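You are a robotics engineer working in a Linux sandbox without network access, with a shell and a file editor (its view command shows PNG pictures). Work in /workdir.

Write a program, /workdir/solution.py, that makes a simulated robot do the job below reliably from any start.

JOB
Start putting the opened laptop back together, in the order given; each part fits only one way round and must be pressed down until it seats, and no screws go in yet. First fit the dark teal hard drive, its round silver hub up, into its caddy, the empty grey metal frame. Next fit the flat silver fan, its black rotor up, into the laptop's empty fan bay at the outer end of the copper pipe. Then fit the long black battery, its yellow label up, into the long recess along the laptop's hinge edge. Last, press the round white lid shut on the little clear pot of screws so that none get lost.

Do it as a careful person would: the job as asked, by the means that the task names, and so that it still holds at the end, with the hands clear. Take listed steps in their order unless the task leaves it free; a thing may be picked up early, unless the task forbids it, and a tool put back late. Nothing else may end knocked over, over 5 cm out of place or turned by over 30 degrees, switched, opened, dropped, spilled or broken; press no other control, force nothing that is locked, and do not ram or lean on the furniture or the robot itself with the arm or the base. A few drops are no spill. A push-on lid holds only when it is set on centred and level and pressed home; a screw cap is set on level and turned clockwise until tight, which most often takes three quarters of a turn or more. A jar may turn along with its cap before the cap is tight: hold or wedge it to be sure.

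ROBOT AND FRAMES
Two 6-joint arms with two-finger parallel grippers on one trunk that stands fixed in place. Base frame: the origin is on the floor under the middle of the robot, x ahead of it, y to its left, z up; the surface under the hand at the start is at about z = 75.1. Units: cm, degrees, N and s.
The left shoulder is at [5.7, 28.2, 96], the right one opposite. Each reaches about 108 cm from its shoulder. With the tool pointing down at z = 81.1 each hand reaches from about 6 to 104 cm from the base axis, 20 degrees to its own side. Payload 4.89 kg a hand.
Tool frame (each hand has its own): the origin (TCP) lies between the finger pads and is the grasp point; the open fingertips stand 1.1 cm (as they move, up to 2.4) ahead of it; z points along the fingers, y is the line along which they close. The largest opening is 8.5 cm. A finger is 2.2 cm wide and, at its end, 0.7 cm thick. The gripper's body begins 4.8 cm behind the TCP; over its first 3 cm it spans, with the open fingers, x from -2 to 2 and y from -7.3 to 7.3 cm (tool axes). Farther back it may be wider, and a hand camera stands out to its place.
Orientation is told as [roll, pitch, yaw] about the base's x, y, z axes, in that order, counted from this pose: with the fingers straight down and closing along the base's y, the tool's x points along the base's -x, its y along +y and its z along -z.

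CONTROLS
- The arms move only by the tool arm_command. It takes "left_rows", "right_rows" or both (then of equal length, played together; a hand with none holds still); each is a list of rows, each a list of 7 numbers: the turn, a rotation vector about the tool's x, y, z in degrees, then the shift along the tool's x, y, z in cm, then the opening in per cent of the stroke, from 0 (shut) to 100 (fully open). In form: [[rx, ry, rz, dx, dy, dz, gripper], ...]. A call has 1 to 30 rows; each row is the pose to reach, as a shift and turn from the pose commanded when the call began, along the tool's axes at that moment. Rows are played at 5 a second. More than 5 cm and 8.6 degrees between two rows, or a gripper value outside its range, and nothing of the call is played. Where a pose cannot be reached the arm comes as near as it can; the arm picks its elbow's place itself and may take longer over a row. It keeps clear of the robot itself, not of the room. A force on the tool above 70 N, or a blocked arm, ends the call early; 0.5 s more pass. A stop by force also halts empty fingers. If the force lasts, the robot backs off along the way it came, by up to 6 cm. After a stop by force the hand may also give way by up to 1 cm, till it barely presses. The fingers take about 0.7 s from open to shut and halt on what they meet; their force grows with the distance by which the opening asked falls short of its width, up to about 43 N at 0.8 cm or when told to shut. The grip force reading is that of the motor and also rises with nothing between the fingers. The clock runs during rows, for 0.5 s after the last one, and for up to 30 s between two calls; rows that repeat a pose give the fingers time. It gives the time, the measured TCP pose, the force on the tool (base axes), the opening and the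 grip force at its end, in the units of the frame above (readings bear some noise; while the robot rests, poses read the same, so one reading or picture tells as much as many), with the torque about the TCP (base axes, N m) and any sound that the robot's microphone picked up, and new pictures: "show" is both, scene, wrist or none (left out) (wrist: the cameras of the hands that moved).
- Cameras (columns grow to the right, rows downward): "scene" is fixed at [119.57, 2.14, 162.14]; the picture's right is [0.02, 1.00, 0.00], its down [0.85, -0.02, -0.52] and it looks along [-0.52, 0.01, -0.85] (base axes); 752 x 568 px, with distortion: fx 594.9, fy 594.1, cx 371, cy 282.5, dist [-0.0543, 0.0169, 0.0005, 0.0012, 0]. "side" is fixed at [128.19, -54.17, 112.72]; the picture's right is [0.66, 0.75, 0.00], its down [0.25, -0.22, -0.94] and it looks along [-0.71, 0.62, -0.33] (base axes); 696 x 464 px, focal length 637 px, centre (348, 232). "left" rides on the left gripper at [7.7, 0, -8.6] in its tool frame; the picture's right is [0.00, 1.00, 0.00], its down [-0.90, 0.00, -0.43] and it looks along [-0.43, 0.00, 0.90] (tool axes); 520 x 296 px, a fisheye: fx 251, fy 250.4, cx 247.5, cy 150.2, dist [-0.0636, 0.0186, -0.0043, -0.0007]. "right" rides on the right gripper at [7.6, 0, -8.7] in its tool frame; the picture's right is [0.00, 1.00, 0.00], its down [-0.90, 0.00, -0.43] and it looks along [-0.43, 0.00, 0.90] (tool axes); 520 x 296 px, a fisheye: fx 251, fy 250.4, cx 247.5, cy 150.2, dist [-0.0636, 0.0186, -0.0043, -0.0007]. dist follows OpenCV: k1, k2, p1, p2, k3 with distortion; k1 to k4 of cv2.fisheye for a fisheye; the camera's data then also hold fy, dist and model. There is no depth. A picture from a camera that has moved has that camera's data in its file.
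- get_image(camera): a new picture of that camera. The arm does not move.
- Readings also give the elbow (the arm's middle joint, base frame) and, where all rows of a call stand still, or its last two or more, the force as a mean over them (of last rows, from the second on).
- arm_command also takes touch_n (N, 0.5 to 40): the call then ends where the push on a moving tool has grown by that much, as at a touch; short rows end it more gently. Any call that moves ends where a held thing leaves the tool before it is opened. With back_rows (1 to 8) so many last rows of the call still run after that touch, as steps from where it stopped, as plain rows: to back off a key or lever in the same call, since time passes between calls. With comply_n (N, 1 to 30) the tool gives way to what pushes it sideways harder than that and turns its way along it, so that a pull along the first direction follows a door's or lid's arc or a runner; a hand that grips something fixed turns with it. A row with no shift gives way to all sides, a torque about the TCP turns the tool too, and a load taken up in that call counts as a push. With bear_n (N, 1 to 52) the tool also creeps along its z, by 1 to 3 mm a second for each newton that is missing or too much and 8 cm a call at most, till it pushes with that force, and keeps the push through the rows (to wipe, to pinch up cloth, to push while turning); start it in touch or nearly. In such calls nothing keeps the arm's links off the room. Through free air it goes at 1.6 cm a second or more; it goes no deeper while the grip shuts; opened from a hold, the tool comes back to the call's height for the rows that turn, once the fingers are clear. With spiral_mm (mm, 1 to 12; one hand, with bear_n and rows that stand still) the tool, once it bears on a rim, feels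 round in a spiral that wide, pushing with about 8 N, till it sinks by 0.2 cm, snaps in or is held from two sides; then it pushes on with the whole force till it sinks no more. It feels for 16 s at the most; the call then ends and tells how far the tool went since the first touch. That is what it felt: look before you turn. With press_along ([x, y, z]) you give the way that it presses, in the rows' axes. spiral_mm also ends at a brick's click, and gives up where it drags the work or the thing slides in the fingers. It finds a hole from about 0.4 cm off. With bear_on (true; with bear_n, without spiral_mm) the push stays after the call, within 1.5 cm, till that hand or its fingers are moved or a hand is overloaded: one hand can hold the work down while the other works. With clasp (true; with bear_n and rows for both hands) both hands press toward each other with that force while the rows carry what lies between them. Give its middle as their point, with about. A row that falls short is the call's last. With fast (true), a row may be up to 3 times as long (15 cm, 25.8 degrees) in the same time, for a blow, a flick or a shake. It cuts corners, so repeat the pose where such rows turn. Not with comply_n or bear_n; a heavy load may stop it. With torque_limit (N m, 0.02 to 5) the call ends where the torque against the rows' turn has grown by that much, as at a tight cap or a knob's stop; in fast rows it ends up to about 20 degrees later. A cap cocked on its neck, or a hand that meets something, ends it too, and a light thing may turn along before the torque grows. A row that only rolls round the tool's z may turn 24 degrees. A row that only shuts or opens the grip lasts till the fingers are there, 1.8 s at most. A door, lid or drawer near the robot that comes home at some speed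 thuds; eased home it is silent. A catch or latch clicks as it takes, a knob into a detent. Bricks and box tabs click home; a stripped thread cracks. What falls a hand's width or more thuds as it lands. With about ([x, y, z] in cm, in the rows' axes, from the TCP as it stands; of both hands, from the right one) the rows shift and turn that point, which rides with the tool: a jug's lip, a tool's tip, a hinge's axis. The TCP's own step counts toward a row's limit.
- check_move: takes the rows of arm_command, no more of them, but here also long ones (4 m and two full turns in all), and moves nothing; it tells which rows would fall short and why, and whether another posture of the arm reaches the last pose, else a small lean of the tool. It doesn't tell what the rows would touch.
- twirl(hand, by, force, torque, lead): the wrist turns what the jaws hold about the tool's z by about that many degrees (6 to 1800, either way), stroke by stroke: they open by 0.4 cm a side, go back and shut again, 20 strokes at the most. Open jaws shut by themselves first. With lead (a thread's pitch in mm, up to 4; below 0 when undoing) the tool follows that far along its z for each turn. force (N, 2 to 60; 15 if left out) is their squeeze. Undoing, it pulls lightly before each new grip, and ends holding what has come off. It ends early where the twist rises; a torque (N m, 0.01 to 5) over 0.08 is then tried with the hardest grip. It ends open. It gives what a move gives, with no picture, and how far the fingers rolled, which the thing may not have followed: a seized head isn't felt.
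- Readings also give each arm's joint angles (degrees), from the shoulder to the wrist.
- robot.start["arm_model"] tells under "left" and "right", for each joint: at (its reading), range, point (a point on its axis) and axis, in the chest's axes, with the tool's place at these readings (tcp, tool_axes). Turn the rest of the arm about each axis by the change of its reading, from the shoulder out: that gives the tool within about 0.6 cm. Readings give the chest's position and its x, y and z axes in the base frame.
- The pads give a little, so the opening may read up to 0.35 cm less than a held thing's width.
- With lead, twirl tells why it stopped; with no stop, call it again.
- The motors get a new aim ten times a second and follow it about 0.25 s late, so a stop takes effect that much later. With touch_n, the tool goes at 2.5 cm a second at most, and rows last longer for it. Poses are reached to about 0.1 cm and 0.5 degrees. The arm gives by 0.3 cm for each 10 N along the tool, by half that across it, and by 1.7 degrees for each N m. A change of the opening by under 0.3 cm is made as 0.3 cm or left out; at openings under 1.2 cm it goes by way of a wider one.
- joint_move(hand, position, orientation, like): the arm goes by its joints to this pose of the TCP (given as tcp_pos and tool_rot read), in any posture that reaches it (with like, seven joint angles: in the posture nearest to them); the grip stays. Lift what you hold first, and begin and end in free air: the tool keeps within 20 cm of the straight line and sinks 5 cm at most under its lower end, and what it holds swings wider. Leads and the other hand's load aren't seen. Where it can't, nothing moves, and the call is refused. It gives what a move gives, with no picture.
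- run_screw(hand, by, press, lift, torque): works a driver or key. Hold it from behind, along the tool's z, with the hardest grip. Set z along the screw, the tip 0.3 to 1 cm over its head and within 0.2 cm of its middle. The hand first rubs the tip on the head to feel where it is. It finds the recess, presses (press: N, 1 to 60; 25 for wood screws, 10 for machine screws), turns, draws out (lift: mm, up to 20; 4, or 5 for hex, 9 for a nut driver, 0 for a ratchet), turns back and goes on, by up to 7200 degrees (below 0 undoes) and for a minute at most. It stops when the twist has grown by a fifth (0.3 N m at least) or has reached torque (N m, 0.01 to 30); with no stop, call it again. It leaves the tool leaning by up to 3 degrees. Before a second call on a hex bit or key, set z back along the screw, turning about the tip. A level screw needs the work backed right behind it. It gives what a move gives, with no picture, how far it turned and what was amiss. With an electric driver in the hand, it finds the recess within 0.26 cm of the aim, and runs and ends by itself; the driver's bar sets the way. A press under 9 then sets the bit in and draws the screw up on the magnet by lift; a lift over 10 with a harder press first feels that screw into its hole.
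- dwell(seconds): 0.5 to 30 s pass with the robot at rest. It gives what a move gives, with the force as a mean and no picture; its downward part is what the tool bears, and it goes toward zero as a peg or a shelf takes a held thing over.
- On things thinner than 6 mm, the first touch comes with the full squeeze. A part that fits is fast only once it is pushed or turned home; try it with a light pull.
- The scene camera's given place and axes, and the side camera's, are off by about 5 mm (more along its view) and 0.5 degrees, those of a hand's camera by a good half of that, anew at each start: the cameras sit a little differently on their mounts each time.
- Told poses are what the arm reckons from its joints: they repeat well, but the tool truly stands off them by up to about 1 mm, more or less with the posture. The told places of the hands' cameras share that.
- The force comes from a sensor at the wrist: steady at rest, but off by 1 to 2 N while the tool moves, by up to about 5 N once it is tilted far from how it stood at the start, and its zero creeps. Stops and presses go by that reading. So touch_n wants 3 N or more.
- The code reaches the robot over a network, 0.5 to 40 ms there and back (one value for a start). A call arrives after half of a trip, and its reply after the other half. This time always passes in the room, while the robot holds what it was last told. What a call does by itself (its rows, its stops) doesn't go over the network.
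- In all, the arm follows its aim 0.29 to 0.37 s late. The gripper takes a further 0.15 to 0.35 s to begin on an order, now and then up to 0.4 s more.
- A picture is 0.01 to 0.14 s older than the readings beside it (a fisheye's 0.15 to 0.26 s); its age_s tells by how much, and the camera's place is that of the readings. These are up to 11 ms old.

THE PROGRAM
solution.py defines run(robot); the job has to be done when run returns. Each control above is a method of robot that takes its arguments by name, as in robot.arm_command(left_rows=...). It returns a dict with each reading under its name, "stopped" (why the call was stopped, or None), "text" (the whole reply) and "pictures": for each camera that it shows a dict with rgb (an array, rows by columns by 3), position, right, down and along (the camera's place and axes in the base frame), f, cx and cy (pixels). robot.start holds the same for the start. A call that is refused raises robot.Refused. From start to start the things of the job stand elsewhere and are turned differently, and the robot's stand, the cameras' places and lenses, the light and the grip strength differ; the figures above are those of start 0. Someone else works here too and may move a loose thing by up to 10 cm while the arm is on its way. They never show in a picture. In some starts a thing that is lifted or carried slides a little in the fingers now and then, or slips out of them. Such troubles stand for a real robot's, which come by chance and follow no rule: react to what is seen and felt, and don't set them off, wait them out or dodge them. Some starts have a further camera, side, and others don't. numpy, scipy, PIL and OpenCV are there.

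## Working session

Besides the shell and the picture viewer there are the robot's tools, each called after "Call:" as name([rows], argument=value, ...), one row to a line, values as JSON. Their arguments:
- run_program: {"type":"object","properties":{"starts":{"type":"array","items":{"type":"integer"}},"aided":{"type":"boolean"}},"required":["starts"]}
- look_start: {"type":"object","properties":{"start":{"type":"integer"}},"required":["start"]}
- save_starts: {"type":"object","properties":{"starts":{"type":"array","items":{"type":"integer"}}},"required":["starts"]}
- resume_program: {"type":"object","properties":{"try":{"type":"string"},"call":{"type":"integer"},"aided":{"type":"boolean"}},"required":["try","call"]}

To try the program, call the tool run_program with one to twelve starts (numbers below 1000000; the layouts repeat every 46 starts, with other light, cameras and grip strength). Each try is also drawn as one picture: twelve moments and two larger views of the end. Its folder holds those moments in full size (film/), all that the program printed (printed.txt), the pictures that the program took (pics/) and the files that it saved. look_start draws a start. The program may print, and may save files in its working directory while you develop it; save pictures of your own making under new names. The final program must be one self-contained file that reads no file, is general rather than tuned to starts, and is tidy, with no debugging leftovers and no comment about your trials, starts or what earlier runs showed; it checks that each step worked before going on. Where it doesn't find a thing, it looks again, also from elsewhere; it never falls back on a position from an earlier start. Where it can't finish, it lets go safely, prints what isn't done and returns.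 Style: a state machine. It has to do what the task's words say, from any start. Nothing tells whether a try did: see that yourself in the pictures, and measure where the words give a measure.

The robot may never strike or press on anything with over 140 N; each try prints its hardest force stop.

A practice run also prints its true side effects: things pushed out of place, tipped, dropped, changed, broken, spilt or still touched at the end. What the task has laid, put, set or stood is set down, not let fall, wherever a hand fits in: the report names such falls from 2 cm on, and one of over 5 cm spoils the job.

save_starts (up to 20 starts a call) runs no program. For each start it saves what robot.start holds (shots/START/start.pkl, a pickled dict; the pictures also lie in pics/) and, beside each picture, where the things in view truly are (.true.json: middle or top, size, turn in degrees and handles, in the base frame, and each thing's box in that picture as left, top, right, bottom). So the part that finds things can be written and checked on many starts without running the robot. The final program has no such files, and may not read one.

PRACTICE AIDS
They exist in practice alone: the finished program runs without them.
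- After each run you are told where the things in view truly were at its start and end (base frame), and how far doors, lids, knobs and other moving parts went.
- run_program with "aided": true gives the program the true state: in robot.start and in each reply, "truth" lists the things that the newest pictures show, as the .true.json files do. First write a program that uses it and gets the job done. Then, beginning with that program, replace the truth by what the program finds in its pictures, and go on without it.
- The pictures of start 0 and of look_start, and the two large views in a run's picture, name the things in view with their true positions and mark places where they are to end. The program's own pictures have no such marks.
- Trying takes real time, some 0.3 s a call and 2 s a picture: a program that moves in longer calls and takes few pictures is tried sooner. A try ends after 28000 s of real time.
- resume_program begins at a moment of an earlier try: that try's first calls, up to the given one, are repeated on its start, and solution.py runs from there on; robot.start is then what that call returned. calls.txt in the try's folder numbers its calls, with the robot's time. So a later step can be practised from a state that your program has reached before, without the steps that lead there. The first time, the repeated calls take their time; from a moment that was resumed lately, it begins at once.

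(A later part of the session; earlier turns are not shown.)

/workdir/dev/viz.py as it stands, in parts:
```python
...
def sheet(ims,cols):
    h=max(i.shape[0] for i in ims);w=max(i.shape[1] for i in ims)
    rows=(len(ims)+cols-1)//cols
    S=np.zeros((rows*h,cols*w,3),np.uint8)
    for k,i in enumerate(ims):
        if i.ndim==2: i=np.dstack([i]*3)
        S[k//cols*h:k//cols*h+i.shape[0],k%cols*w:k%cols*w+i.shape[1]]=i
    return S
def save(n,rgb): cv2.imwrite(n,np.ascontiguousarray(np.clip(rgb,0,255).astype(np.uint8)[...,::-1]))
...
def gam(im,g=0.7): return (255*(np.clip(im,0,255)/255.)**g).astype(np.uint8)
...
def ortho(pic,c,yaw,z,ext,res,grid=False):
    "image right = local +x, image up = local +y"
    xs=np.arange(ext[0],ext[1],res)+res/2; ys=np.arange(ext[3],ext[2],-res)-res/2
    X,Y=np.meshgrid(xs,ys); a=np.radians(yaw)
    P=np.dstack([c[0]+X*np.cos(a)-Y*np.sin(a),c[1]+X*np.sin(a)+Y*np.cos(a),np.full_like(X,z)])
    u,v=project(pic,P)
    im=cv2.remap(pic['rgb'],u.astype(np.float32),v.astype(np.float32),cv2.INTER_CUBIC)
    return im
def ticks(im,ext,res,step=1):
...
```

View /workdir/tmp/a.png

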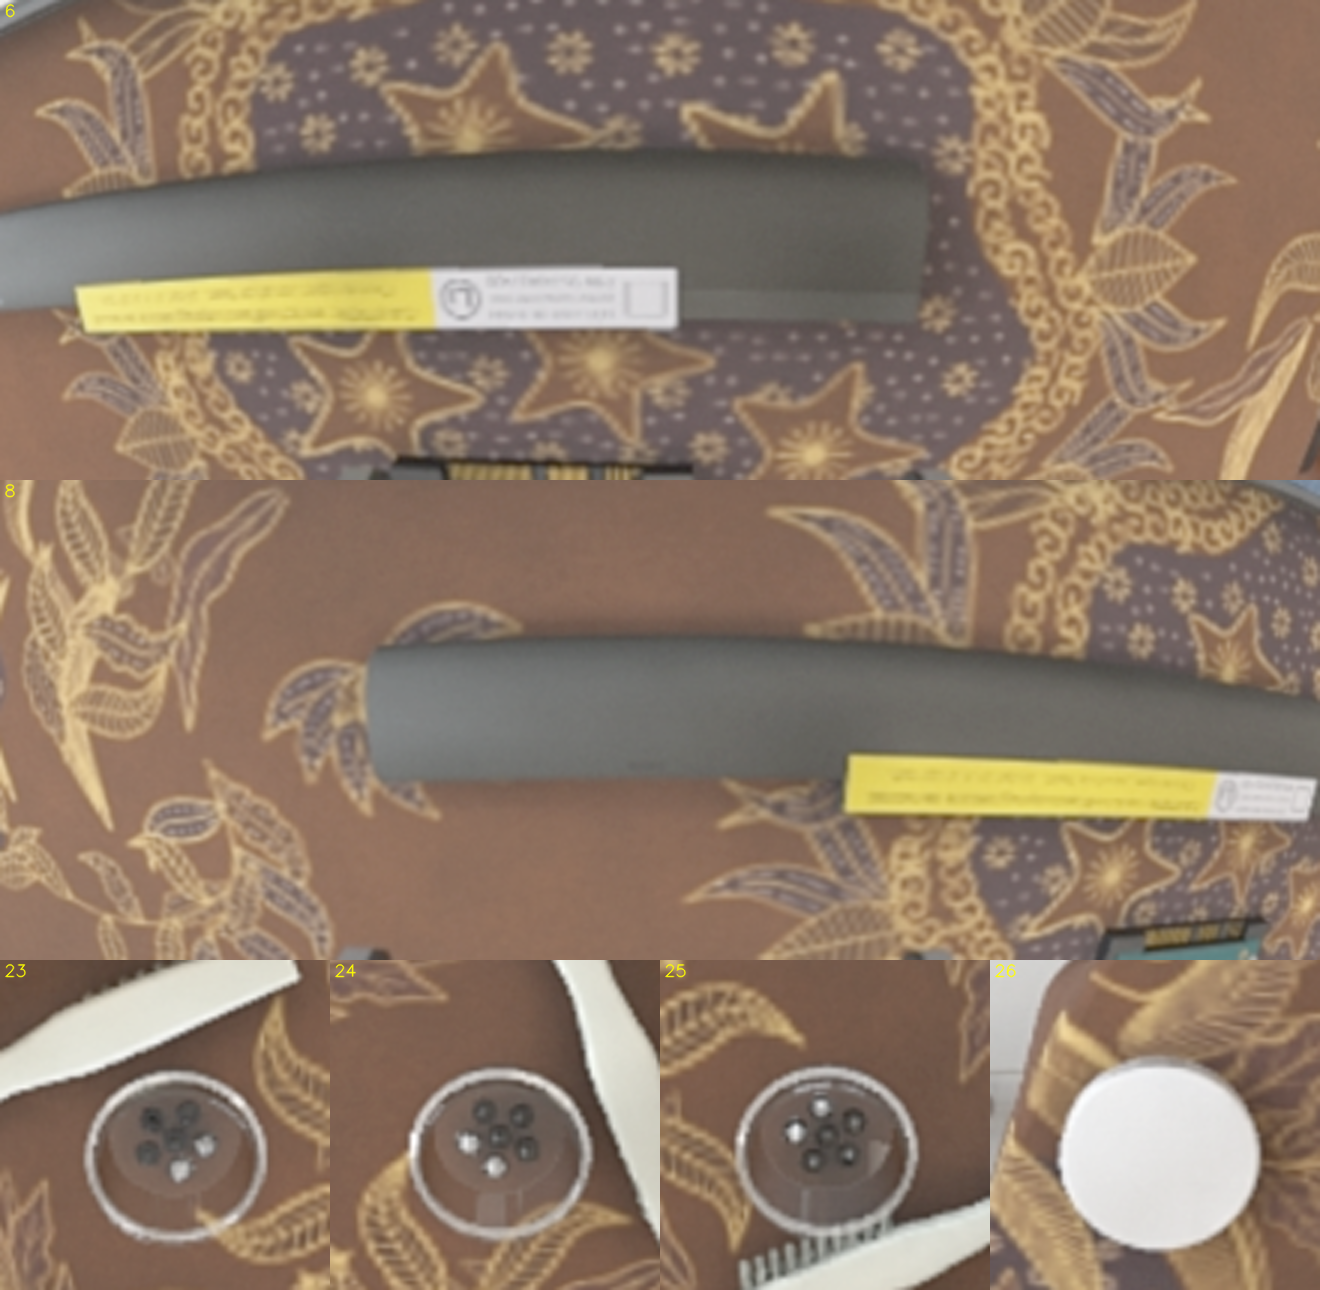

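```bash
cd /workdir; cat > dev/calib.py <<'E'
import numpy as np,cv2,pickle
from scipy.spatial.transform import Rotation as Rot
from scipy.optimize import least_squares
from viz import *
def axes(p): return np.array([p['right'],p['down'],p['along']],float).T
def fixed(p,d):
    A=axes(p); q=dict(p); q['position']=np.array(p['position'])+A@d[:3]
    B=A@Rot.from_rotvec(np.radians(d[3:6])).as_matrix()
    q['right'],q['down'],q['along']=B.T
    return q
def rays(p,uv):
    K=np.array([[p['f'],0,p['cx']],[0,p['fy'],p['cy']],[0,0,1.]])
    n=cv2.fisheye.undistortPoints(np.asarray(uv,float).reshape(-1,1,2),K,np.array(p['dist'],float)).reshape(-1,2)
    return np.c_[n,np.ones(len(n))]
def hit(p,r,z):
    d=r@axes(p).T; o=np.asarray(p['position']); return o+d*((z-o[2])/d[:,2])[:,None]
def pair(a,b,z,d,res=0.06):
    a2,b2=fixed(a,d),fixed(b,d)
    c=np.mean([hit(q,np.array([[0,-.15,1.]]),z)[0] for q in (a2,b2)],0)
    ext=(-15,15,-15,15)
    def prep(p):
        q=dict(p); g=cv2.cvtColor(p['rgb'],cv2.COLOR_RGB2GRAY); 
        m=np.zeros_like(g); m[4:180,50:450]=255; m[180:280,170:325]=255
        q['rgb']=g; im=ortho(q,c,0,z,ext,res); q['rgb']=m; mm=ortho(q,c,0,z,ext,res)
        f=im.astype(np.float32); f=f-cv2.GaussianBlur(f,(0,0),6); f=f/np.sqrt(cv2.GaussianBlur(f*f,(0,0),10)+9)
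        return np.clip(128+40*f,0,255).astype(np.uint8),mm>250,im
    A,ma,ia=prep(a2);B,mb,ib=prep(b2)
    m=cv2.erode((ma&mb).astype(np.uint8),np.ones((21,21)))
    pts=cv2.goodFeaturesToTrack(ia,400,.02,8,mask=m,blockSize=7)
    if pts is None: return None
    q,st,_=cv2.calcOpticalFlowPyrLK(A,B,pts,None,winSize=(21,21),maxLevel=2)
    r,st2,_=cv2.calcOpticalFlowPyrLK(B,A,q,None,winSize=(21,21),maxLevel=2)
    ok=(st.ravel()>0)&(st2.ravel()>0)&(np.linalg.norm(r-pts,axis=2).ravel()<.3)
    def back(p2,px):
        px=px.reshape(-1,2)[ok]; P=np.c_[c[0]+ext[0]+(px[:,0]+.5)*res,c[1]+ext[3]-(px[:,1]+.5)*res,np.full(len(px),z)]
        D=(P-p2['position'])@axes(p2); return D/D[:,2:]
    if ok.sum()<10: return None
    return back(a2,pts),back(b2,q)
def solve(pics,pairs,z0=75.1,iters=3,verbose=True,d0=None):
    d=np.zeros(6) if d0 is None else d0.copy(); z=z0
    for it in range(iters):
        M=[(i,j,pair(pics[i],pics[j],z,d)) for i,j in pairs]; M=[m for m in M if m[2] is not None]
        def res(x,split=False):
            o=[(hit(fixed(pics[i],x),m[0],z)-hit(fixed(pics[j],x),m[1],z))[:,:2] for i,j,m in M]
            if split: return o
            return np.concatenate([np.concatenate(o).ravel(),x[:3]*.01,x[3:]*.01])
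        d=least_squares(res,d,loss='cauchy',f_scale=[.1,.03,.02,.02][min(it,3)]).x
    if verbose:
        print(np.round(d,3))
        for (i,j,m),o in zip(M,res(d,True)): print(i,j,len(o),np.round(np.median(o,0),3),np.round(np.median(np.abs(o-np.median(o,0)),0),3))
    return d
E
python3 - <<'E'
import sys; sys.path.insert(0,'dev')
from calib import *
S=pickle.load(open('runs/005_start3/shots.pkl','rb'))
P=[s['pic'] for s in S]
dl=solve(P,[(0,1),(0,2),(1,2),(3,5),(6,7),(7,8),(0,6),(2,3),(1,5)])
solve(P,[(1,2),(0,1),(0,2)])
solve(P,[(6,7),(7,8),(3,5)])
dr=solve(P,[(20,22),(21,22),(23,24),(23,25),(24,25),(24,26)])
solve(P,[(23,24),(23,25),(24,25),(24,26)])
pickle.dump((dl,dr),open('tmp/cal3.pkl','wb'))
E
```

```text
[ 0.114  0.078 -0.248 -0.216  0.096 -0.121]
0 1 243 [0.014 0.018] [0.013 0.011]
0 2 208 [0.037 0.013] [0.006 0.018]
1 2 214 [ 0.01  -0.006] [0.008 0.021]
3 5 155 [0.032 0.063] [0.04  0.054]
6 7 238 [ 0.001 -0.07 ] [0.007 0.005]
7 8 189 [0.014 0.062] [0.006 0.016]
0 6 142 [0.002 0.037] [0.007 0.003]
2 3 116 [-0.014 -0.04 ] [0.03  0.028]
1 5 84 [ 0.049 -0.011] [0.065 0.035]
[ 0.074 -2.144 11.224 -0.211  0.091 -0.302]
1 2 19 [0.009 0.032] [0.013 0.03 ]
0 1 23 [-0.023  0.007] [0.017 0.007]
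0 2 24 [-0.009  0.037] [0.024 0.017]
[ 0.087  0.074 -0.126 -0.301  0.128 -0.059]
6 7 235 [-0.007 -0.003] [0.007 0.006]
7 8 185 [0.006 0.127] [0.005 0.017]
3 5 149 [-0.008 -0.019] [0.037 0.049]
[-0.089  0.26  -0.517  0.016  0.085 -0.113]
20 22 171 [-0.038  0.019] [0.033 0.024]
21 22 185 [-0.011  0.013] [0.011 0.016]
23 24 166 [-0.004  0.026] [0.012 0.014]
23 25 209 [-0.002 -0.002] [0.011 0.011]
24 25 201 [ 0.001 -0.03 ] [0.008 0.004]
24 26 155 [-0.005 -0.002] [0.004 0.005]
[-0.085  0.259 -0.514  0.021  0.093 -0.125]
23 24 168 [0.005 0.022] [0.012 0.014]
23 25 201 [0.01  0.001] [0.01  0.011]
24 25 201 [ 0.005 -0.024] [0.009 0.004]
24 26 159 [-0.001 -0.002] [0.004 0.005]
```

```bash
cd /workdir; cat > dev/base.py <<'E'
import numpy as np, cv2, pickle, time
from scipy.spatial.transform import Rotation as Rot
DOWN=np.diag([-1.,1.,-1.])
def rpy2R(r): return Rot.from_euler('xyz',r,degrees=True).as_matrix()@DOWN
def toolR(yaw,tilt=0.):
    return rpy2R([0,0,yaw])@Rot.from_euler('y',tilt,degrees=True).as_matrix()
class Arm:
    def __init__(s,robot,side):
        s.robot=robot;s.side=side;s.upd(robot.start);s.sync();s.grip=min(100.,s.w/8.5*100)
    def sync(s): s.cp=s.p.copy();s.cR=s.R.copy()
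    def upd(s,r):
        s.r=r;s.p=np.array(r[s.side+'_tcp_pos'],float);s.R=rpy2R(r[s.side+'_tool_rot'])
        s.F=np.array(r[s.side+'_wrist_force']);s.w=r[s.side+'_grip_width'];s.M=np.array(r[s.side+'_moment'])
    def rows(s,p,R,grip,step=4.5,turn=8.):
        d=s.cR.T@(np.array(p,float)-s.cp); rv=np.degrees(Rot.from_matrix(s.cR.T@R).as_rotvec())
        n=int(max(1,np.ceil(np.linalg.norm(d)/step),np.ceil(np.linalg.norm(rv)/turn)))
        return [[*map(float,rv*k/n),*map(float,d*k/n),float(grip)] for k in range(1,n+1)]
    def go(s,p=None,R=None,grip=None,step=4.5,hold=0,**kw):
        if grip is not None: s.grip=float(np.clip(grip,0,100))
        if R is None: R=s.cR
        if p is None: p=s.cp
        while True:
            rows=s.rows(p,R,s.grip,step)
            rows+= [rows[-1]]*hold
            r=s.robot.arm_command(**{s.side+'_rows':rows[:30]},**kw); s.upd(r)
            l=np.array(rows[:30][-1]); s.cp=s.cp+s.cR@l[3:6]; s.cR=s.cR@Rot.from_rotvec(np.radians(l[:3])).as_matrix()
            if r['stopped'] or 'bear_n' in kw: s.sync()
            if len(rows)<=30 or r['stopped']: return r
    def dwell(s,t=.5): r=s.robot.dwell(seconds=t); s.upd(r); return r
    def st(s,tag=''):
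        r=s.r
        extra=[l for l in r['text'].split('\n') if not l.startswith(('left','right','chest','time'))]
        print('%-10s t%.1f'%(tag,r['time']),s.p,np.round(s.p-s.cp,2),r[s.side+'_tool_rot'],'F',s.F,'M',s.M,'w',s.w,r[s.side+'_grasp_force'],r['stopped'],extra)
def truth(r): return {t['name']:t for t in r.get('truth',[])}
shots=[]
def snap(A,tag,cam=None):
    r=A.robot.get_image(camera=cam or A.side); p=r['pictures'][cam or A.side]
    shots.append(dict(tag=tag,pic=p,p=A.p.copy(),R=A.R.copy(),side=A.side,truth=r.get('truth'),w=A.w))
    pickle.dump(shots,open('shots.pkl','wb'))
    return r
def view(A,tag,c,h,yaw,tilt=0.,back=5.):
    R=toolR(yaw,tilt)
    u=np.array([np.cos(np.radians(yaw)),np.sin(np.radians(yaw)),0])
    cam=np.array([c[0],c[1],75.1+h])-u*back
    p=cam-R@np.array([7.65,0,-8.6])
    A.go(p,R,hold=5); A.st('%d %s'%(len(shots),tag))
    return snap(A,tag)
E
cat > dev/explore2.py <<'E'
def run(robot):
    L=Arm(robot,'left');Rr=Arm(robot,'right')
    T=truth(robot.start)
    Rr.go([45,-45,100],toolR(0))
    L.go([85,8,85],toolR(0)); L.st('go')
    for k in range(3): L.dwell(); L.st('dwell')
    L.go([75,18,85],toolR(30)); L.st('go')
    for k in range(3): L.dwell(); L.st('dwell')
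    for k in range(4): L.go(L.cp+[.03,0,0],hold=1); L.st('tiny')
    for k in range(4): L.go(L.cp+[-.03,0,0],hold=1); L.st('tiny')
    L.go([85,10,80],toolR(0))
    for g in (100,92,82,70,55,44,36,20,0):
        L.go([85,10,78.2],grip=g,hold=5); L.st('g%d'%g)
        r=L.go([85,10,75.5],step=.15,touch_n=3); L.st('touch')
        if g==100: print(r['text']); print([k for k in r])
        L.dwell(); L.st('dw')
    L.go([85,10,84],grip=100); L.st('up')
    for tag,c in (('drive',T['hard drive']['centre']),('bat',T['laptop battery']['centre'])):
        for yaw in (0,90,-90): view(L,tag,c,15,yaw,back=4)
    b=np.array(T['laptop battery']['centre'])
    view(L,'batend',b+[0,14,0],7,-90,tilt=-35,back=12)
    L.go(L.cp+[0,0,8])
    view(L,'batend',b+[0,-14,0],7,90,tilt=-35,back=12)
E
python3 - <<'E'
import sys; sys.path.insert(0,'dev')
from base import *
R=toolR(0,-35); print(R, R@[7.65,0,-8.6], R@[-.43,0,.9])
E
```

```text
[[-0.81915204  0.          0.57357644]
 [ 0.          1.          0.        ]
 [-0.57357644  0.         -0.81915204]] [-11.19927049   0.           2.65684784] [ 0.86845417  0.         -0.49059897]
```

```bash
cd /workdir; cat dev/base.py dev/explore2.py > solution.py
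```

```text
(no output)
```

Call:
run_program(starts=[3], aided=true)

```text
start 3: the program ran to its end; ended at 105 s after 63 calls; force stops 0; side effects: none; picture: runs/006_start3/film.png
truly, at the start (base frame, cm): drive caddy middle [90.4, -3.8, 75.4], turned -155.0 degrees; opened laptop middle [54.6, 18.3, 76.5], turned -89.0 degrees; screw pot middle [65.3, -4.0, 76.1], turned -90.0 degrees; screw pot lid middle [62.0, -13.0, 75.4], turned -90.0 degrees; solid state drive middle [80.5, -28.0, 75.4], turned -98.0 degrees; 4 GB memory module middle [60.9, 26.2, 76.6], turned -89.0 degrees; toothbrush middle [59.9, -3.3, 75.8], turned 23.0 degrees; copper heat sink middle [52.3, 29.5, 76.6], turned -89.0 degrees; hard drive middle [84.0, 23.0, 75.4], turned 0.0 degrees; wireless card middle [51.8, 23.1, 76.7], turned -89.0 degrees; laptop battery middle [73.6, 16.4, 75.5], turned -90.0 degrees; 8 GB memory module middle [87.0, -35.0, 75.2], turned -78.0 degrees; steel parts dish middle [95.0, 38.0, 76.6], turned -90.0 degrees; laptop screen lid middle [54.7, 18.3, 75.3], turned to -0.0 degrees (shut 0.0, open 130.0); fan rotor middle [96.0, 21.0, 75.4], turned to 0.0 degrees (shut 0.0, open 360.0); laptop fan middle [96.6, 20.8, 75.4], turned -90.0 degrees
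truly, at the end (base frame, cm): drive caddy middle [90.4, -3.8, 75.4], turned -155.0 degrees; opened laptop middle [54.6, 18.3, 76.5], turned -89.0 degrees; screw pot middle [65.3, -4.0, 76.1], turned -90.0 degrees; laptop battery middle [73.6, 16.4, 75.5], turned -90.0 degrees; hard drive middle [84.0, 23.0, 75.4], turned 0.0 degrees; fan rotor middle [96.0, 21.0, 75.4], turned to 0.0 degrees (shut 0.0, open 360.0); laptop fan middle [96.6, 20.8, 75.4], turned -90.0 degrees; 4 GB memory module middle [60.9, 26.2, 76.6], turned -89.0 degrees; fan screw middle [93.5, 36.5, 76.3], turned -90.0 degrees; caddy screw middle [95.0, 36.0, 76.3], turned -90.0 degrees; caddy screw middle [93.0, 38.0, 76.3], turned -90.0 degrees; steel parts dish middle [95.0, 38.0, 76.6], turned -90.0 degrees; toothbrush middle [59.9, -3.3, 75.8], turned 23.0 degrees; laptop screen lid middle [54.7, 18.3, 75.3], turned to -0.0 degrees (shut 0.0, open 130.0); caddy screw middle [97.0, 38.0, 76.3], turned -90.0 degrees; caddy screw middle [95.0, 40.0, 76.3], turned -90.0 degrees
truly, parts that move: laptop screen lid turns from 0 (shut) to 130 (open) degrees: -0 at the start, -0 to -0 on the way, -0 at the end; fan rotor turns from 0 (shut) to 360 (open) degrees: 0 at the start, 0 to 0 on the way, 0 at the end
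-0.01 -0.01] w 1.72 0.1 None []
touch      t70.0 [85.03 10.02 77.51] [0. 0. 0.] [0.0, 0.0, 0.1] F [-0.1  0.1  1.7] M [ 0.01 -0.02  0.02] w 1.72 0.0 stopped in row 7 (left hand): the force on the tool changed by as much as was asked; the commanded pose now lies on the row's line, as far along as the tool got ["stopped in row 7 (left hand): the force on the tool changed by as much as was asked; the commanded pose now lies on the row's line, as far along as the tool got"]
dw         t71.0 [85.03 10.02 77.52] [0.   0.   0.01] [0.0, 0.0, 0.1] F [-0.2  0.   1. ] M [ 0.02 -0.04  0.01] w 1.72 0.0 None []
g0         t72.9 [84.94 10.03 78.23] [-0.06  0.03  0.03] [0.0, 0.0, 0.1] F [ 0.2 -0.3  0. ] M [0.05 0.02 0.  ] w 0.0 31.4 None []
touch      t74.9 [84.94 10.01 77.46] [0. 0. 0.] [0.0, 0.0, 0.1] F [-0.2  0.2  1.8] M [-0.01  0.    0.01] w 0.0 31.4 stopped in row 7 (left hand): the force on the tool changed by as much as was asked; the commanded pose now lies on the row's line, as far along as the tool got ["stopped in row 7 (left hand): the force on the tool changed by as much as was asked; the commanded pose now lies on the row's line, as far along as the tool got"]
dw         t76.0 [84.94 10.01 77.46] [0. 0. 0.] [0.0, 0.0, 0.1] F [ 0.2 -0.2  0.9] M [0.04 0.02 0.01] w 0.0 31.3 None []
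up         t77.1 [85.02 10.   83.96] [ 0.02  0.   -0.04] [-0.1, -0.2, 0.1] F [0.1 0.3 0.3] M [-0.03  0.    0.  ] w 8.57 0.4 None []
0 drive    t79.6 [87.7  22.99 81.5 ] [ 0.05 -0.01  0.  ] [-0.1, -0.2, 0.1] F [ 0.  -0.7  1. ] M [ 0.1  -0.02  0.02] w 8.53 0.0 None []
1 drive    t83.8 [84.04 26.67 81.46] [ 0.04  0.02 -0.04] [0.0, 0.0, 90.1] F [ 0.4 -0.5  0.8] M [0.09 0.05 0.02] w 8.53 0.1 None []
2 drive    t90.1 [84.04 19.38 81.52] [0.04 0.03 0.02] [-0.1, -0.1, -89.9] F [0.3 0.1 0.8] M [0.   0.04 0.01] w 8.53 0.1 None []
3 bat      t94.3 [77.25 16.42 81.5 ] [0.   0.02 0.  ] [0.1, -0.3, -0.2] F [ 0.2 -0.1  0.6] M [0.03 0.03 0.01] w 8.53 0.0 None []
4 bat      t98.4 [73.68 20.08 81.49] [ 0.08  0.03 -0.01] [-0.1, 0.1, 89.8] F [ 0.2 -0.6  0.5] M [0.1  0.03 0.01] w 8.53 0.0 None []
5 bat      t101.4 [73.67 17.16 81.44] [ 0.07  4.41 -0.06] [0.5, -0.1, 166.0] F [-0.1  0.2  0.8] M [-0.03 -0.02  0.01] w 8.53 0.0 None []
6 batend   t102.9 [83.19 14.88 80.39] [  9.59 -16.32   0.95] [0.6, -18.4, 165.0] F [-0.1 -0.8  1.7] M [ 0.07 -0.08 -0.03] w 8.53 0.0 None []
7 batend   t105.1 [81.02 15.64 87.99] [ 7.42 14.04  8.55] [1.2, -18.7, 165.3] F [-0.3 -1.2  1. ] M [ 0.13 -0.08 -0.05] w 8.53 0.1 None []
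```

```bash
cd /workdir; cut -c1-150 runs/006_start3/printed.txt | grep -v '^\(left\|right\|chest\)' | head -48; tail -12 runs/006_start3/calls.txt | cut -c1-250; ls -la runs/006_start3 | head
```

```text
go         t5.0 [84.97  7.99 84.97] [-0.03 -0.01 -0.03] [0.0, 0.1, 0.0] F [-0.1 -0.1  0.2] M [ 0.01 -0.02  0.02] w 8.53 0.0 None []
dwell      t6.0 [84.96  8.   84.97] [-0.04  0.   -0.03] [0.0, 0.0, 0.0] F [-0.1  0.3  0. ] M [-0.05  0.    0.01] w 8.53 0.0 None []
dwell      t7.1 [84.96  8.   84.97] [-0.04  0.   -0.03] [0.0, 0.0, 0.0] F [ 0.  -0.1  0.4] M [0.   0.01 0.01] w 8.53 0.0 None []
dwell      t8.1 [84.96  8.   84.97] [-0.04  0.   -0.03] [0.0, 0.0, 0.0] F [0.1 0.4 0.2] M [-0.05  0.02  0.01] w 8.53 0.0 None []
go         t9.8 [74.98 18.   85.04] [-0.02  0.    0.04] [-0.1, 0.1, 29.9] F [ 0.6 -0.6  0.1] M [0.1  0.08 0.01] w 8.53 0.1 None []
dwell      t10.8 [74.98 17.98 85.03] [-0.02 -0.02  0.03] [0.0, 0.1, 29.8] F [ 0.5 -0.7  0.4] M [0.1  0.07 0.02] w 8.53 0.0 None []
dwell      t11.9 [74.99 17.98 85.03] [-0.01 -0.02  0.03] [0.0, 0.1, 29.8] F [ 0.9 -0.9  0.2] M [0.13 0.12 0.02] w 8.53 0.0 None []
dwell      t12.9 [74.99 17.98 85.03] [-0.01 -0.02  0.03] [0.0, 0.1, 29.8] F [ 0.9 -0.5 -0.1] M [0.08 0.12 0.01] w 8.53 0.2 None []
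tiny       t14.0 [74.99 17.98 85.03] [-0.04 -0.02  0.03] [0.0, 0.1, 29.8] F [ 0.8 -0.7  0.4] M [0.11 0.1  0.01] w 8.53 0.1 None []
tiny       t15.1 [75.09 17.96 85.02] [ 0.03 -0.04  0.02] [0.0, 0.1, 29.8] F [-0.1 -0.8  0.2] M [0.12 0.   0.01] w 8.53 0.0 None []
tiny       t16.3 [75.09 17.96 85.02] [ 0.   -0.04  0.02] [0.0, 0.1, 29.8] F [-0.4 -0.8  0.4] M [ 0.12 -0.05  0.01] w 8.53 0.0 None []
tiny       t17.4 [75.09 17.96 85.02] [-0.03 -0.04  0.02] [0.0, 0.1, 29.8] F [ 0.1 -1.   0.2] M [0.15 0.01 0.01] w 8.53 0.0 None []
tiny       t18.5 [75.09 17.96 85.02] [ 0.   -0.04  0.02] [0.0, 0.1, 29.8] F [ 0.2 -1.   0. ] M [0.14 0.03 0.01] w 8.53 0.1 None []
tiny       t19.6 [75.09 17.96 85.02] [ 0.03 -0.04  0.02] [0.0, 0.1, 29.8] F [ 0.2 -0.8  0. ] M [0.13 0.04 0.01] w 8.53 0.0 None []
tiny       t20.7 [75.09 17.96 85.02] [ 0.06 -0.04  0.02] [0.0, 0.1, 29.8] F [ 0.  -1.   0.2] M [0.15 0.   0.01] w 8.53 0.0 None []
tiny       t21.8 [74.97 17.98 85.02] [-0.03 -0.02  0.02] [0.0, 0.1, 29.8] F [0.3 0.  0.2] M [0.02 0.03 0.  ] w 8.53 0.1 None []
g100       t27.1 [85.03 10.02 78.24] [0.03 0.02 0.04] [0.1, 0.0, 0.1] F [-0.1 -0.5  0.7] M [ 0.07 -0.02  0.01] w 8.53 0.1 None []
touch      t31.0 [85.03  9.96 76.16] [0. 0. 0.] [0.0, 0.0, 0.1] F [ 0.1 -0.1  1.2] M [0.05 0.   0.01] w 8.53 0.2 stopped in row 17 (left hand): the fo
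time: 31.0
stopped in row 17 (left hand): the force on the tool changed by as much as was asked; the commanded pose now lies on the row's line, as far along as t
['stopped', 'text', 'time', 'left_tcp_pos', 'left_tool_rot', 'left_wrist_force', 'left_moment', 'left_grip_width', 'left_grasp_force', 'left_joint ang
dw         t32.0 [85.02  9.95 76.16] [-0.01 -0.01  0.  ] [0.0, 0.0, 0.1] F [ 0.4 -0.1  1.3] M [0.04 0.06 0.  ] w 8.53 0.0 None []
g92        t33.9 [85.   10.01 78.17] [ 0.    0.01 -0.03] [0.0, 0.0, 0.1] F [ 0.2 -0.8  0.3] M [0.12 0.03 0.01] w 7.83 0.1 None []
touch      t37.5 [85.   10.01 76.42] [0. 0. 0.] [0.0, 0.0, 0.1] F [0.4 0.  1.7] M [-0.01  0.06  0.03] w 7.83 0.0 stopped in row 15 (left hand): the fo
dw         t38.6 [85.   10.01 76.43] [0.   0.   0.01] [0.0, 0.0, 0.1] F [1.  0.2 1.2] M [-0.01  0.14  0.02] w 7.83 0.0 None []
g82        t40.5 [84.95 10.01 78.22] [-0.05  0.01  0.02] [0.0, 0.0, 0.1] F [-0.2  0.   0.2] M [ 0.   -0.03 -0.01] w 7.03 0.1 None []
touch      t43.8 [84.98  9.99 76.7 ] [0. 0. 0.] [0.0, 0.0, 0.1] F [-0.1  0.   1.5] M [0.   0.01 0.01] w 7.03 0.2 stopped in row 14 (left hand): the fo
dw         t44.8 [84.98  9.98 76.7 ] [ 0.   -0.01  0.  ] [0.0, 0.0, 0.1] F [ 0.2 -0.4  1.3] M [0.07 0.04 0.  ] w 7.03 0.1 None []
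g70        t46.7 [84.96  9.99 78.19] [-0.04 -0.01 -0.01] [0.0, 0.0, 0.1] F [ 0.4 -0.1  0.5] M [0.03 0.06 0.  ] w 5.92 0.0 None []
touch      t49.4 [84.98 10.02 76.99] [0. 0. 0.] [0.0, 0.0, 0.1] F [0.5 0.2 1.6] M [-0.04  0.08  0.02] w 5.92 0.0 stopped in row 11 (left hand): the fo
dw         t50.4 [84.98 10.02 76.99] [0. 0. 0.] [0.0, 0.0, 0.1] F [0.3 0.3 1.7] M [-0.04  0.06  0.02] w 5.92 0.0 None []
g55        t52.3 [85.   10.02 78.18] [ 0.    0.02 -0.02] [0.0, 0.0, 0.1] F [0.  0.  0.5] M [0.03 0.   0.  ] w 4.72 0.1 None []
touch      t54.7 [85.01 10.   77.2 ] [0. 0. 0.] [0.0, 0.0, 0.1] F [ 0.1 -0.3  1.7] M [0.07 0.01 0.02] w 4.72 0.1 stopped in row 9 (left hand): the for
dw         t55.8 [85.01  9.99 77.2 ] [ 0.   -0.01  0.  ] [0.0, 0.0, 0.1] F [ 0.  -0.3  0.7] M [0.07 0.   0.01] w 4.72 0.1 None []
g44        t57.7 [85.04  9.99 78.2 ] [ 0.04 -0.01  0.  ] [0.0, 0.0, 0.1] F [ 0.1 -0.4  0.7] M [0.07 0.02 0.  ] w 3.72 0.1 None []
touch      t59.9 [85.06  9.97 77.34] [0. 0. 0.] [0.0, 0.0, 0.1] F [0.2 0.1 1.3] M [-0.01  0.04  0.02] w 3.72 0.1 stopped in row 9 (left hand): the for
dw         t61.0 [85.06  9.96 77.34] [ 0.   -0.01  0.  ] [0.0, 0.0, 0.1] F [0.4 0.  0.6] M [0.01 0.04 0.02] w 3.72 0.1 None []
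g36        t62.9 [84.93 10.   78.18] [-0.07  0.   -0.02] [0.0, 0.0, 0.1] F [0.3 0.  0.3] M [0.01 0.04 0.  ] w 3.04 0.0 None []
touch      t65.0 [84.94 10.   77.42] [0. 0. 0.] [0.0, 0.0, 0.1] F [0.  0.  1.1] M [0.01 0.02 0.02] w 3.04 0.0 stopped in row 8 (left hand): the force 
dw         t66.0 [84.94 10.   77.42] [0. 0. 0.] [0.0, 0.0, 0.1] F [ 0.3 -0.3  0.7] M [0.05 0.05 0.02] w 3.04 0.1 None []
g20        t68.0 [85.01 10.01 78.22] [0.01 0.01 0.02] [0.0, 0.0, 0.1] F [-0.1 -0.3  0.2] M [ 0.05 -0.01 -0.01] w 1.72 0.1 None []
touch      t70.0 [85.03 10.02 77.51] [0. 0. 0.] [0.0, 0.0, 0.1] F [-0.1  0.1  1.7] M [ 0.01 -0.02  0.02] w 1.72 0.0 stopped in row 7 (left hand): the 
dw         t71.0 [85.03 10.02 77.52] [0.   0.   0.01] [0.0, 0.0, 0.1] F [-0.2  0.   1. ] M [ 0.02 -0.04  0.01] w 1.72 0.0 None []
g0         t72.9 [84.94 10.03 78.23] [-0.06  0.03  0.03] [0.0, 0.0, 0.1] F [ 0.2 -0.3  0. ] M [0.05 0.02 0.  ] w 0.0 31.4 None []
touch      t74.9 [84.94 10.01 77.46] [0. 0. 0.] [0.0, 0.0, 0.1] F [-0.2  0.2  1.8] M [-0.01  0.    0.01] w 0.0 31.4 stopped in row 7 (left hand): the 
dw         t76.0 [84.94 10.01 77.46] [0. 0. 0.] [0.0, 0.0, 0.1] F [ 0.2 -0.2  0.9] M [0.04 0.02 0.01] w 0.0 31.3 None []
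up         t77.1 [85.02 10.   83.96] [ 0.02  0.   -0.04] [-0.1, -0.2, 0.1] F [0.1 0.3 0.3] M [-0.03  0.    0.  ] w 8.57 0.4 None []
0 drive    t79.6 [87.7  22.99 81.5 ] [ 0.05 -0.01  0.  ] [-0.1, -0.2, 0.1] F [ 0.  -0.7  1. ] M [ 0.1  -0.02  0.02] w 8.53 0.0 None []
52 90.1 s get_image
53 94.3 s arm_command
54 94.3 s get_image
55 98.4 s arm_command
56 98.5 s get_image
57 101.4 s arm_command
58 101.4 s get_image
59 102.9 s arm_command
60 102.9 s get_image
61 104.2 s arm_command
62 105.1 s arm_command
63 105.2 s get_image
total 4916
drwxr-xr-x 4 agent agent    4096 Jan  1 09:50 .
drwxr-xr-x 5 agent agent    4096 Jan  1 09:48 ..
-rw-r--r-- 1 agent agent    1272 Jan  1  1970 calls.txt
drwxr-xr-x 2 agent agent    4096 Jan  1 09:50 film
-rw-r--r-- 1 agent agent 1270371 Jan  1  1970 film.png
drwxr-xr-x 2 agent agent    4096 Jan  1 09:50 pics
-rw-r--r-- 1 agent agent   10921 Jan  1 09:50 printed.txt
-rw-r--r-- 1 agent agent 3720424 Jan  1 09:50 shots.pkl
-rw-r--r-- 1 agent agent    3672 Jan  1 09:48 solution.py
```

```bash
cd /workdir
python3 - <<'E'
import sys; sys.path.insert(0,'dev')
from calib import *
S=pickle.load(open('runs/006_start3/shots.pkl','rb'))
P=[s['pic'] for s in S]
solve(P,[(0,1),(0,2),(1,2)],iters=2)
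dl=solve(P,[(0,1),(0,2),(1,2),(3,4),(3,5),(4,5),(0,3),(1,4),(2,3)])
_,dr=pickle.load(open('tmp/cal3.pkl','rb'))
pickle.dump((dl,dr),open('tmp/cal3.pkl','wb'))
S5=pickle.load(open('runs/005_start3/shots.pkl','rb'))
ext=(-7,7,-5,5);res=.018
ims=[ticks(gam(ortho(fixed(P[0],dl),(84,23),0,75.8,ext,res)),ext,res),
ticks(gam(ortho(fixed(S5[22]['pic'],dr),(90.4,-3.8),-155,75.85,ext,res)),ext,res),
ticks(gam(ortho(fixed(S5[3]['pic'],dl),(96,21),-90,75.8,ext,res)),ext,res),
ticks(gam(ortho(fixed(S5[20]['pic'],dr),(90.4,-3.8),-155,75.85,ext,res)),ext,res),
]
save('tmp/a.png',sheet(ims,2))
E
```

```text
Traceback (most recent call last):
  File "<stdin>", line 5, in <module>
  File "/workdir/dev/calib.py", line 47, in solve
    d=least_squares(res,d,loss='cauchy',f_scale=[.1,.03,.02,.02][min(it,3)]).x
      ~~~~~~~~~~~~~^^^^^^^^^^^^^^^^^^^^^^^^^^^^^^^^^^^^^^^^^^^^^^^^^^^^^^^^^
  File "/workdir/dev/calib.py", line 46, in res
    return np.concatenate([np.concatenate(o).ravel(),x[:3]*.01,x[3:]*.01])
                           ~~~~~~~~~~~~~~^^^
ValueError: need at least one array to concatenate
```

View /workdir/tmp/a.png

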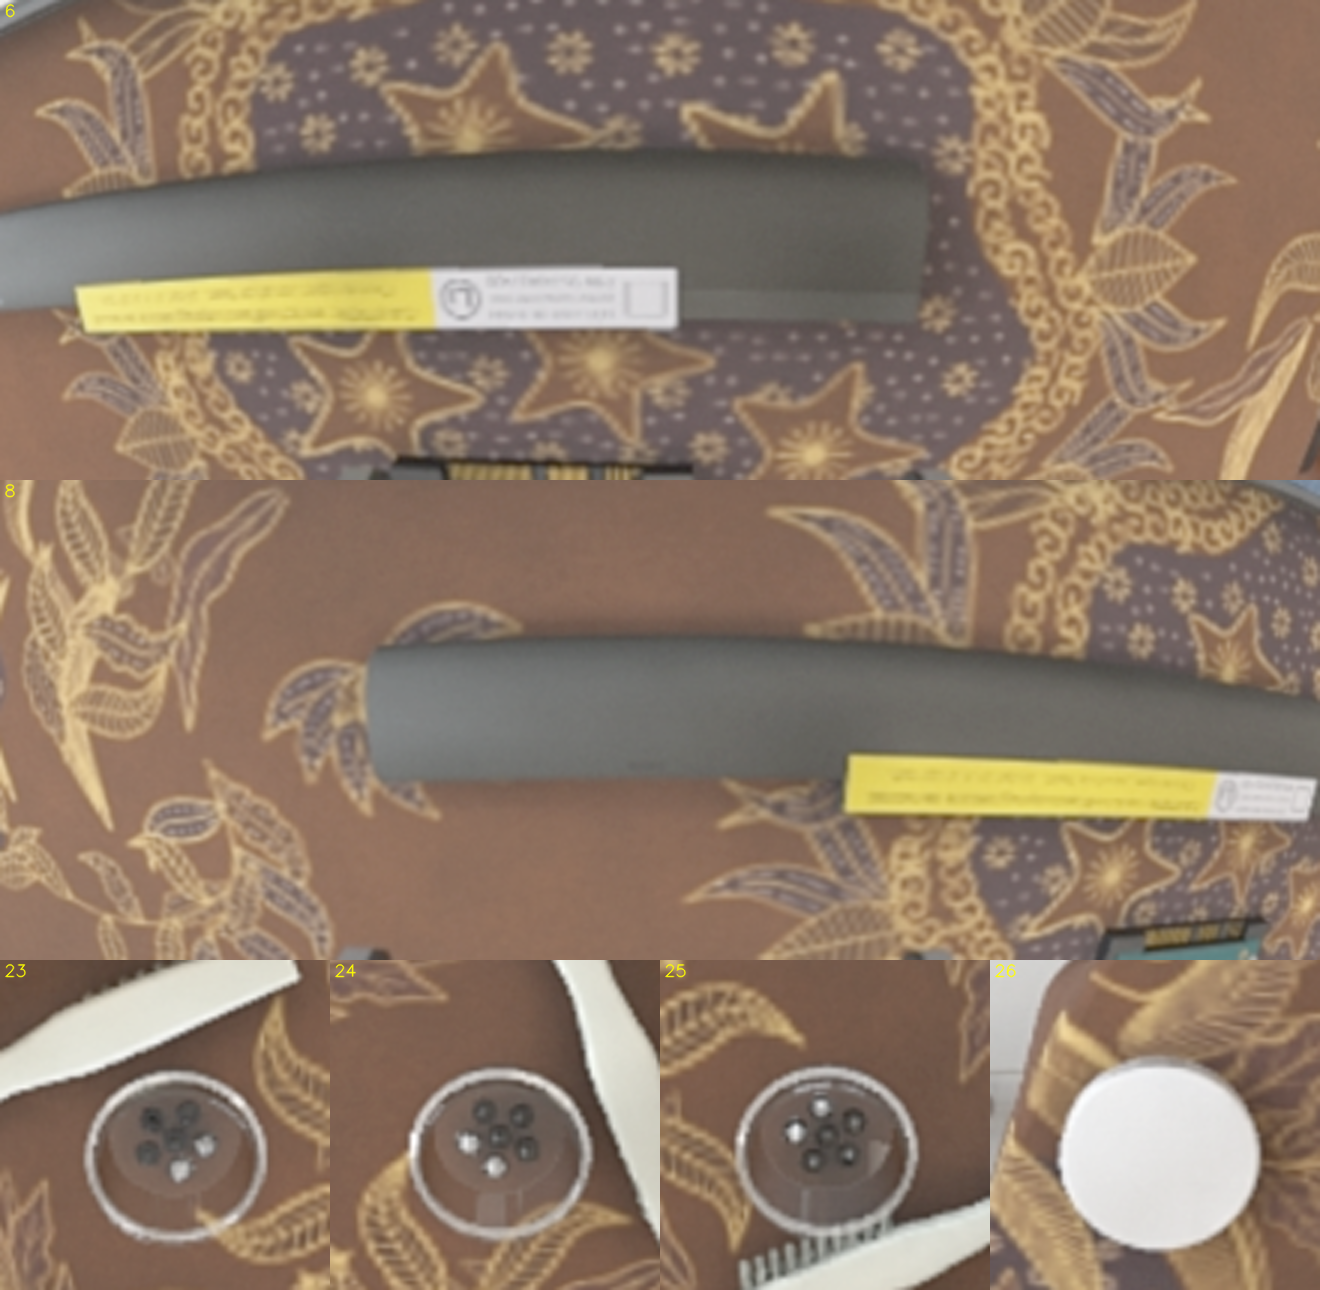

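```bash
cd /workdir; python3 - <<'E'
s=open('dev/calib.py').read()
s=s.replace("""    q,st,_=cv2.calcOpticalFlowPyrLK(A,B,pts,None,winSize=(21,21),maxLevel=2)
    r,st2,_=cv2.calcOpticalFlowPyrLK(B,A,q,None,winSize=(21,21),maxLevel=2)""",
"""    w=cv2.GaussianBlur(m.astype(np.float32),(0,0),4)
    fa=(A-128.).astype(np.float32)*w; fb=(B-128.).astype(np.float32)*w
    cc=cv2.matchTemplate(np.pad(fb,25),fa,cv2.TM_CCORR); sh=np.float32(cv2.minMaxLoc(cc)[3])-25
    q,st,_=cv2.calcOpticalFlowPyrLK(A,B,pts,pts+sh,winSize=(21,21),maxLevel=1,flags=cv2.OPTFLOW_USE_INITIAL_FLOW)
    r,st2,_=cv2.calcOpticalFlowPyrLK(B,A,q,q-sh,winSize=(21,21),maxLevel=1,flags=cv2.OPTFLOW_USE_INITIAL_FLOW)""")
s=s.replace("x[:3]*.01,x[3:]*.01])","])").replace("d=least_squares(res,d,loss='cauchy',f_scale=[.1,.03,.02,.02][min(it,3)]).x",
"""for sc in ([.3,.1,.05] if it==0 else [.05,.03,.02]):
            w=1/np.sqrt(1+(res(d)/sc)**2)
            d=least_squares(lambda x:np.r_[res(x)*w,x*.2],d).x""")
open('dev/calib.py','w').write(s)
E
cat > tmp/t.py <<'E'
import sys; sys.path.insert(0,'dev')
from calib import *
S=pickle.load(open('runs/006_start3/shots.pkl','rb'))
P=[s['pic'] for s in S]
solve(P,[(0,1),(0,2),(1,2)],iters=2)
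dl=solve(P,[(0,1),(0,2),(1,2),(3,4),(3,5),(4,5),(0,3),(1,4),(2,3)])
_,dr=pickle.load(open('tmp/cal3.pkl','rb'))
pickle.dump((dl,dr),open('tmp/cal3.pkl','wb'))
S5=pickle.load(open('runs/005_start3/shots.pkl','rb'))
ext=(-7,7,-5,5);res=.018
ims=[ticks(gam(ortho(fixed(P[0],dl),(84,23),0,75.8,ext,res)),ext,res),
ticks(gam(ortho(fixed(S5[22]['pic'],dr),(90.4,-3.8),-155,75.85,ext,res)),ext,res),
ticks(gam(ortho(fixed(S5[3]['pic'],dl),(96,21),-90,75.8,ext,res)),ext,res),
ticks(gam(ortho(fixed(S5[20]['pic'],dr),(90.4,-3.8),-155,75.85,ext,res)),ext,res),
]
save('tmp/b.png',sheet(ims,2))
E
python3 tmp/t.py
```

```text
[ 0.128  0.06   0.189 -0.01   0.01   0.033]
0 1 184 [ 0.014 -0.009] [0.014 0.008]
0 2 153 [ 0.015 -0.012] [0.012 0.008]
1 2 171 [-0.011 -0.008] [0.011 0.013]
[ 0.123  0.116 -0.195 -0.088  0.094 -0.096]
0 1 241 [ 0.026 -0.011] [0.014 0.013]
0 2 209 [0.005 0.008] [0.013 0.01 ]
1 2 216 [-0.031 -0.001] [0.011 0.014]
3 4 380 [-0.011  0.002] [0.008 0.005]
3 5 243 [-0.007 -0.005] [0.008 0.005]
4 5 240 [ 0.013 -0.007] [0.008 0.008]
0 3 157 [0.022 0.016] [0.005 0.008]
1 4 168 [-0.06 -0.01] [0.014 0.006]
2 3 235 [ 0.007 -0.002] [0.008 0.016]
```

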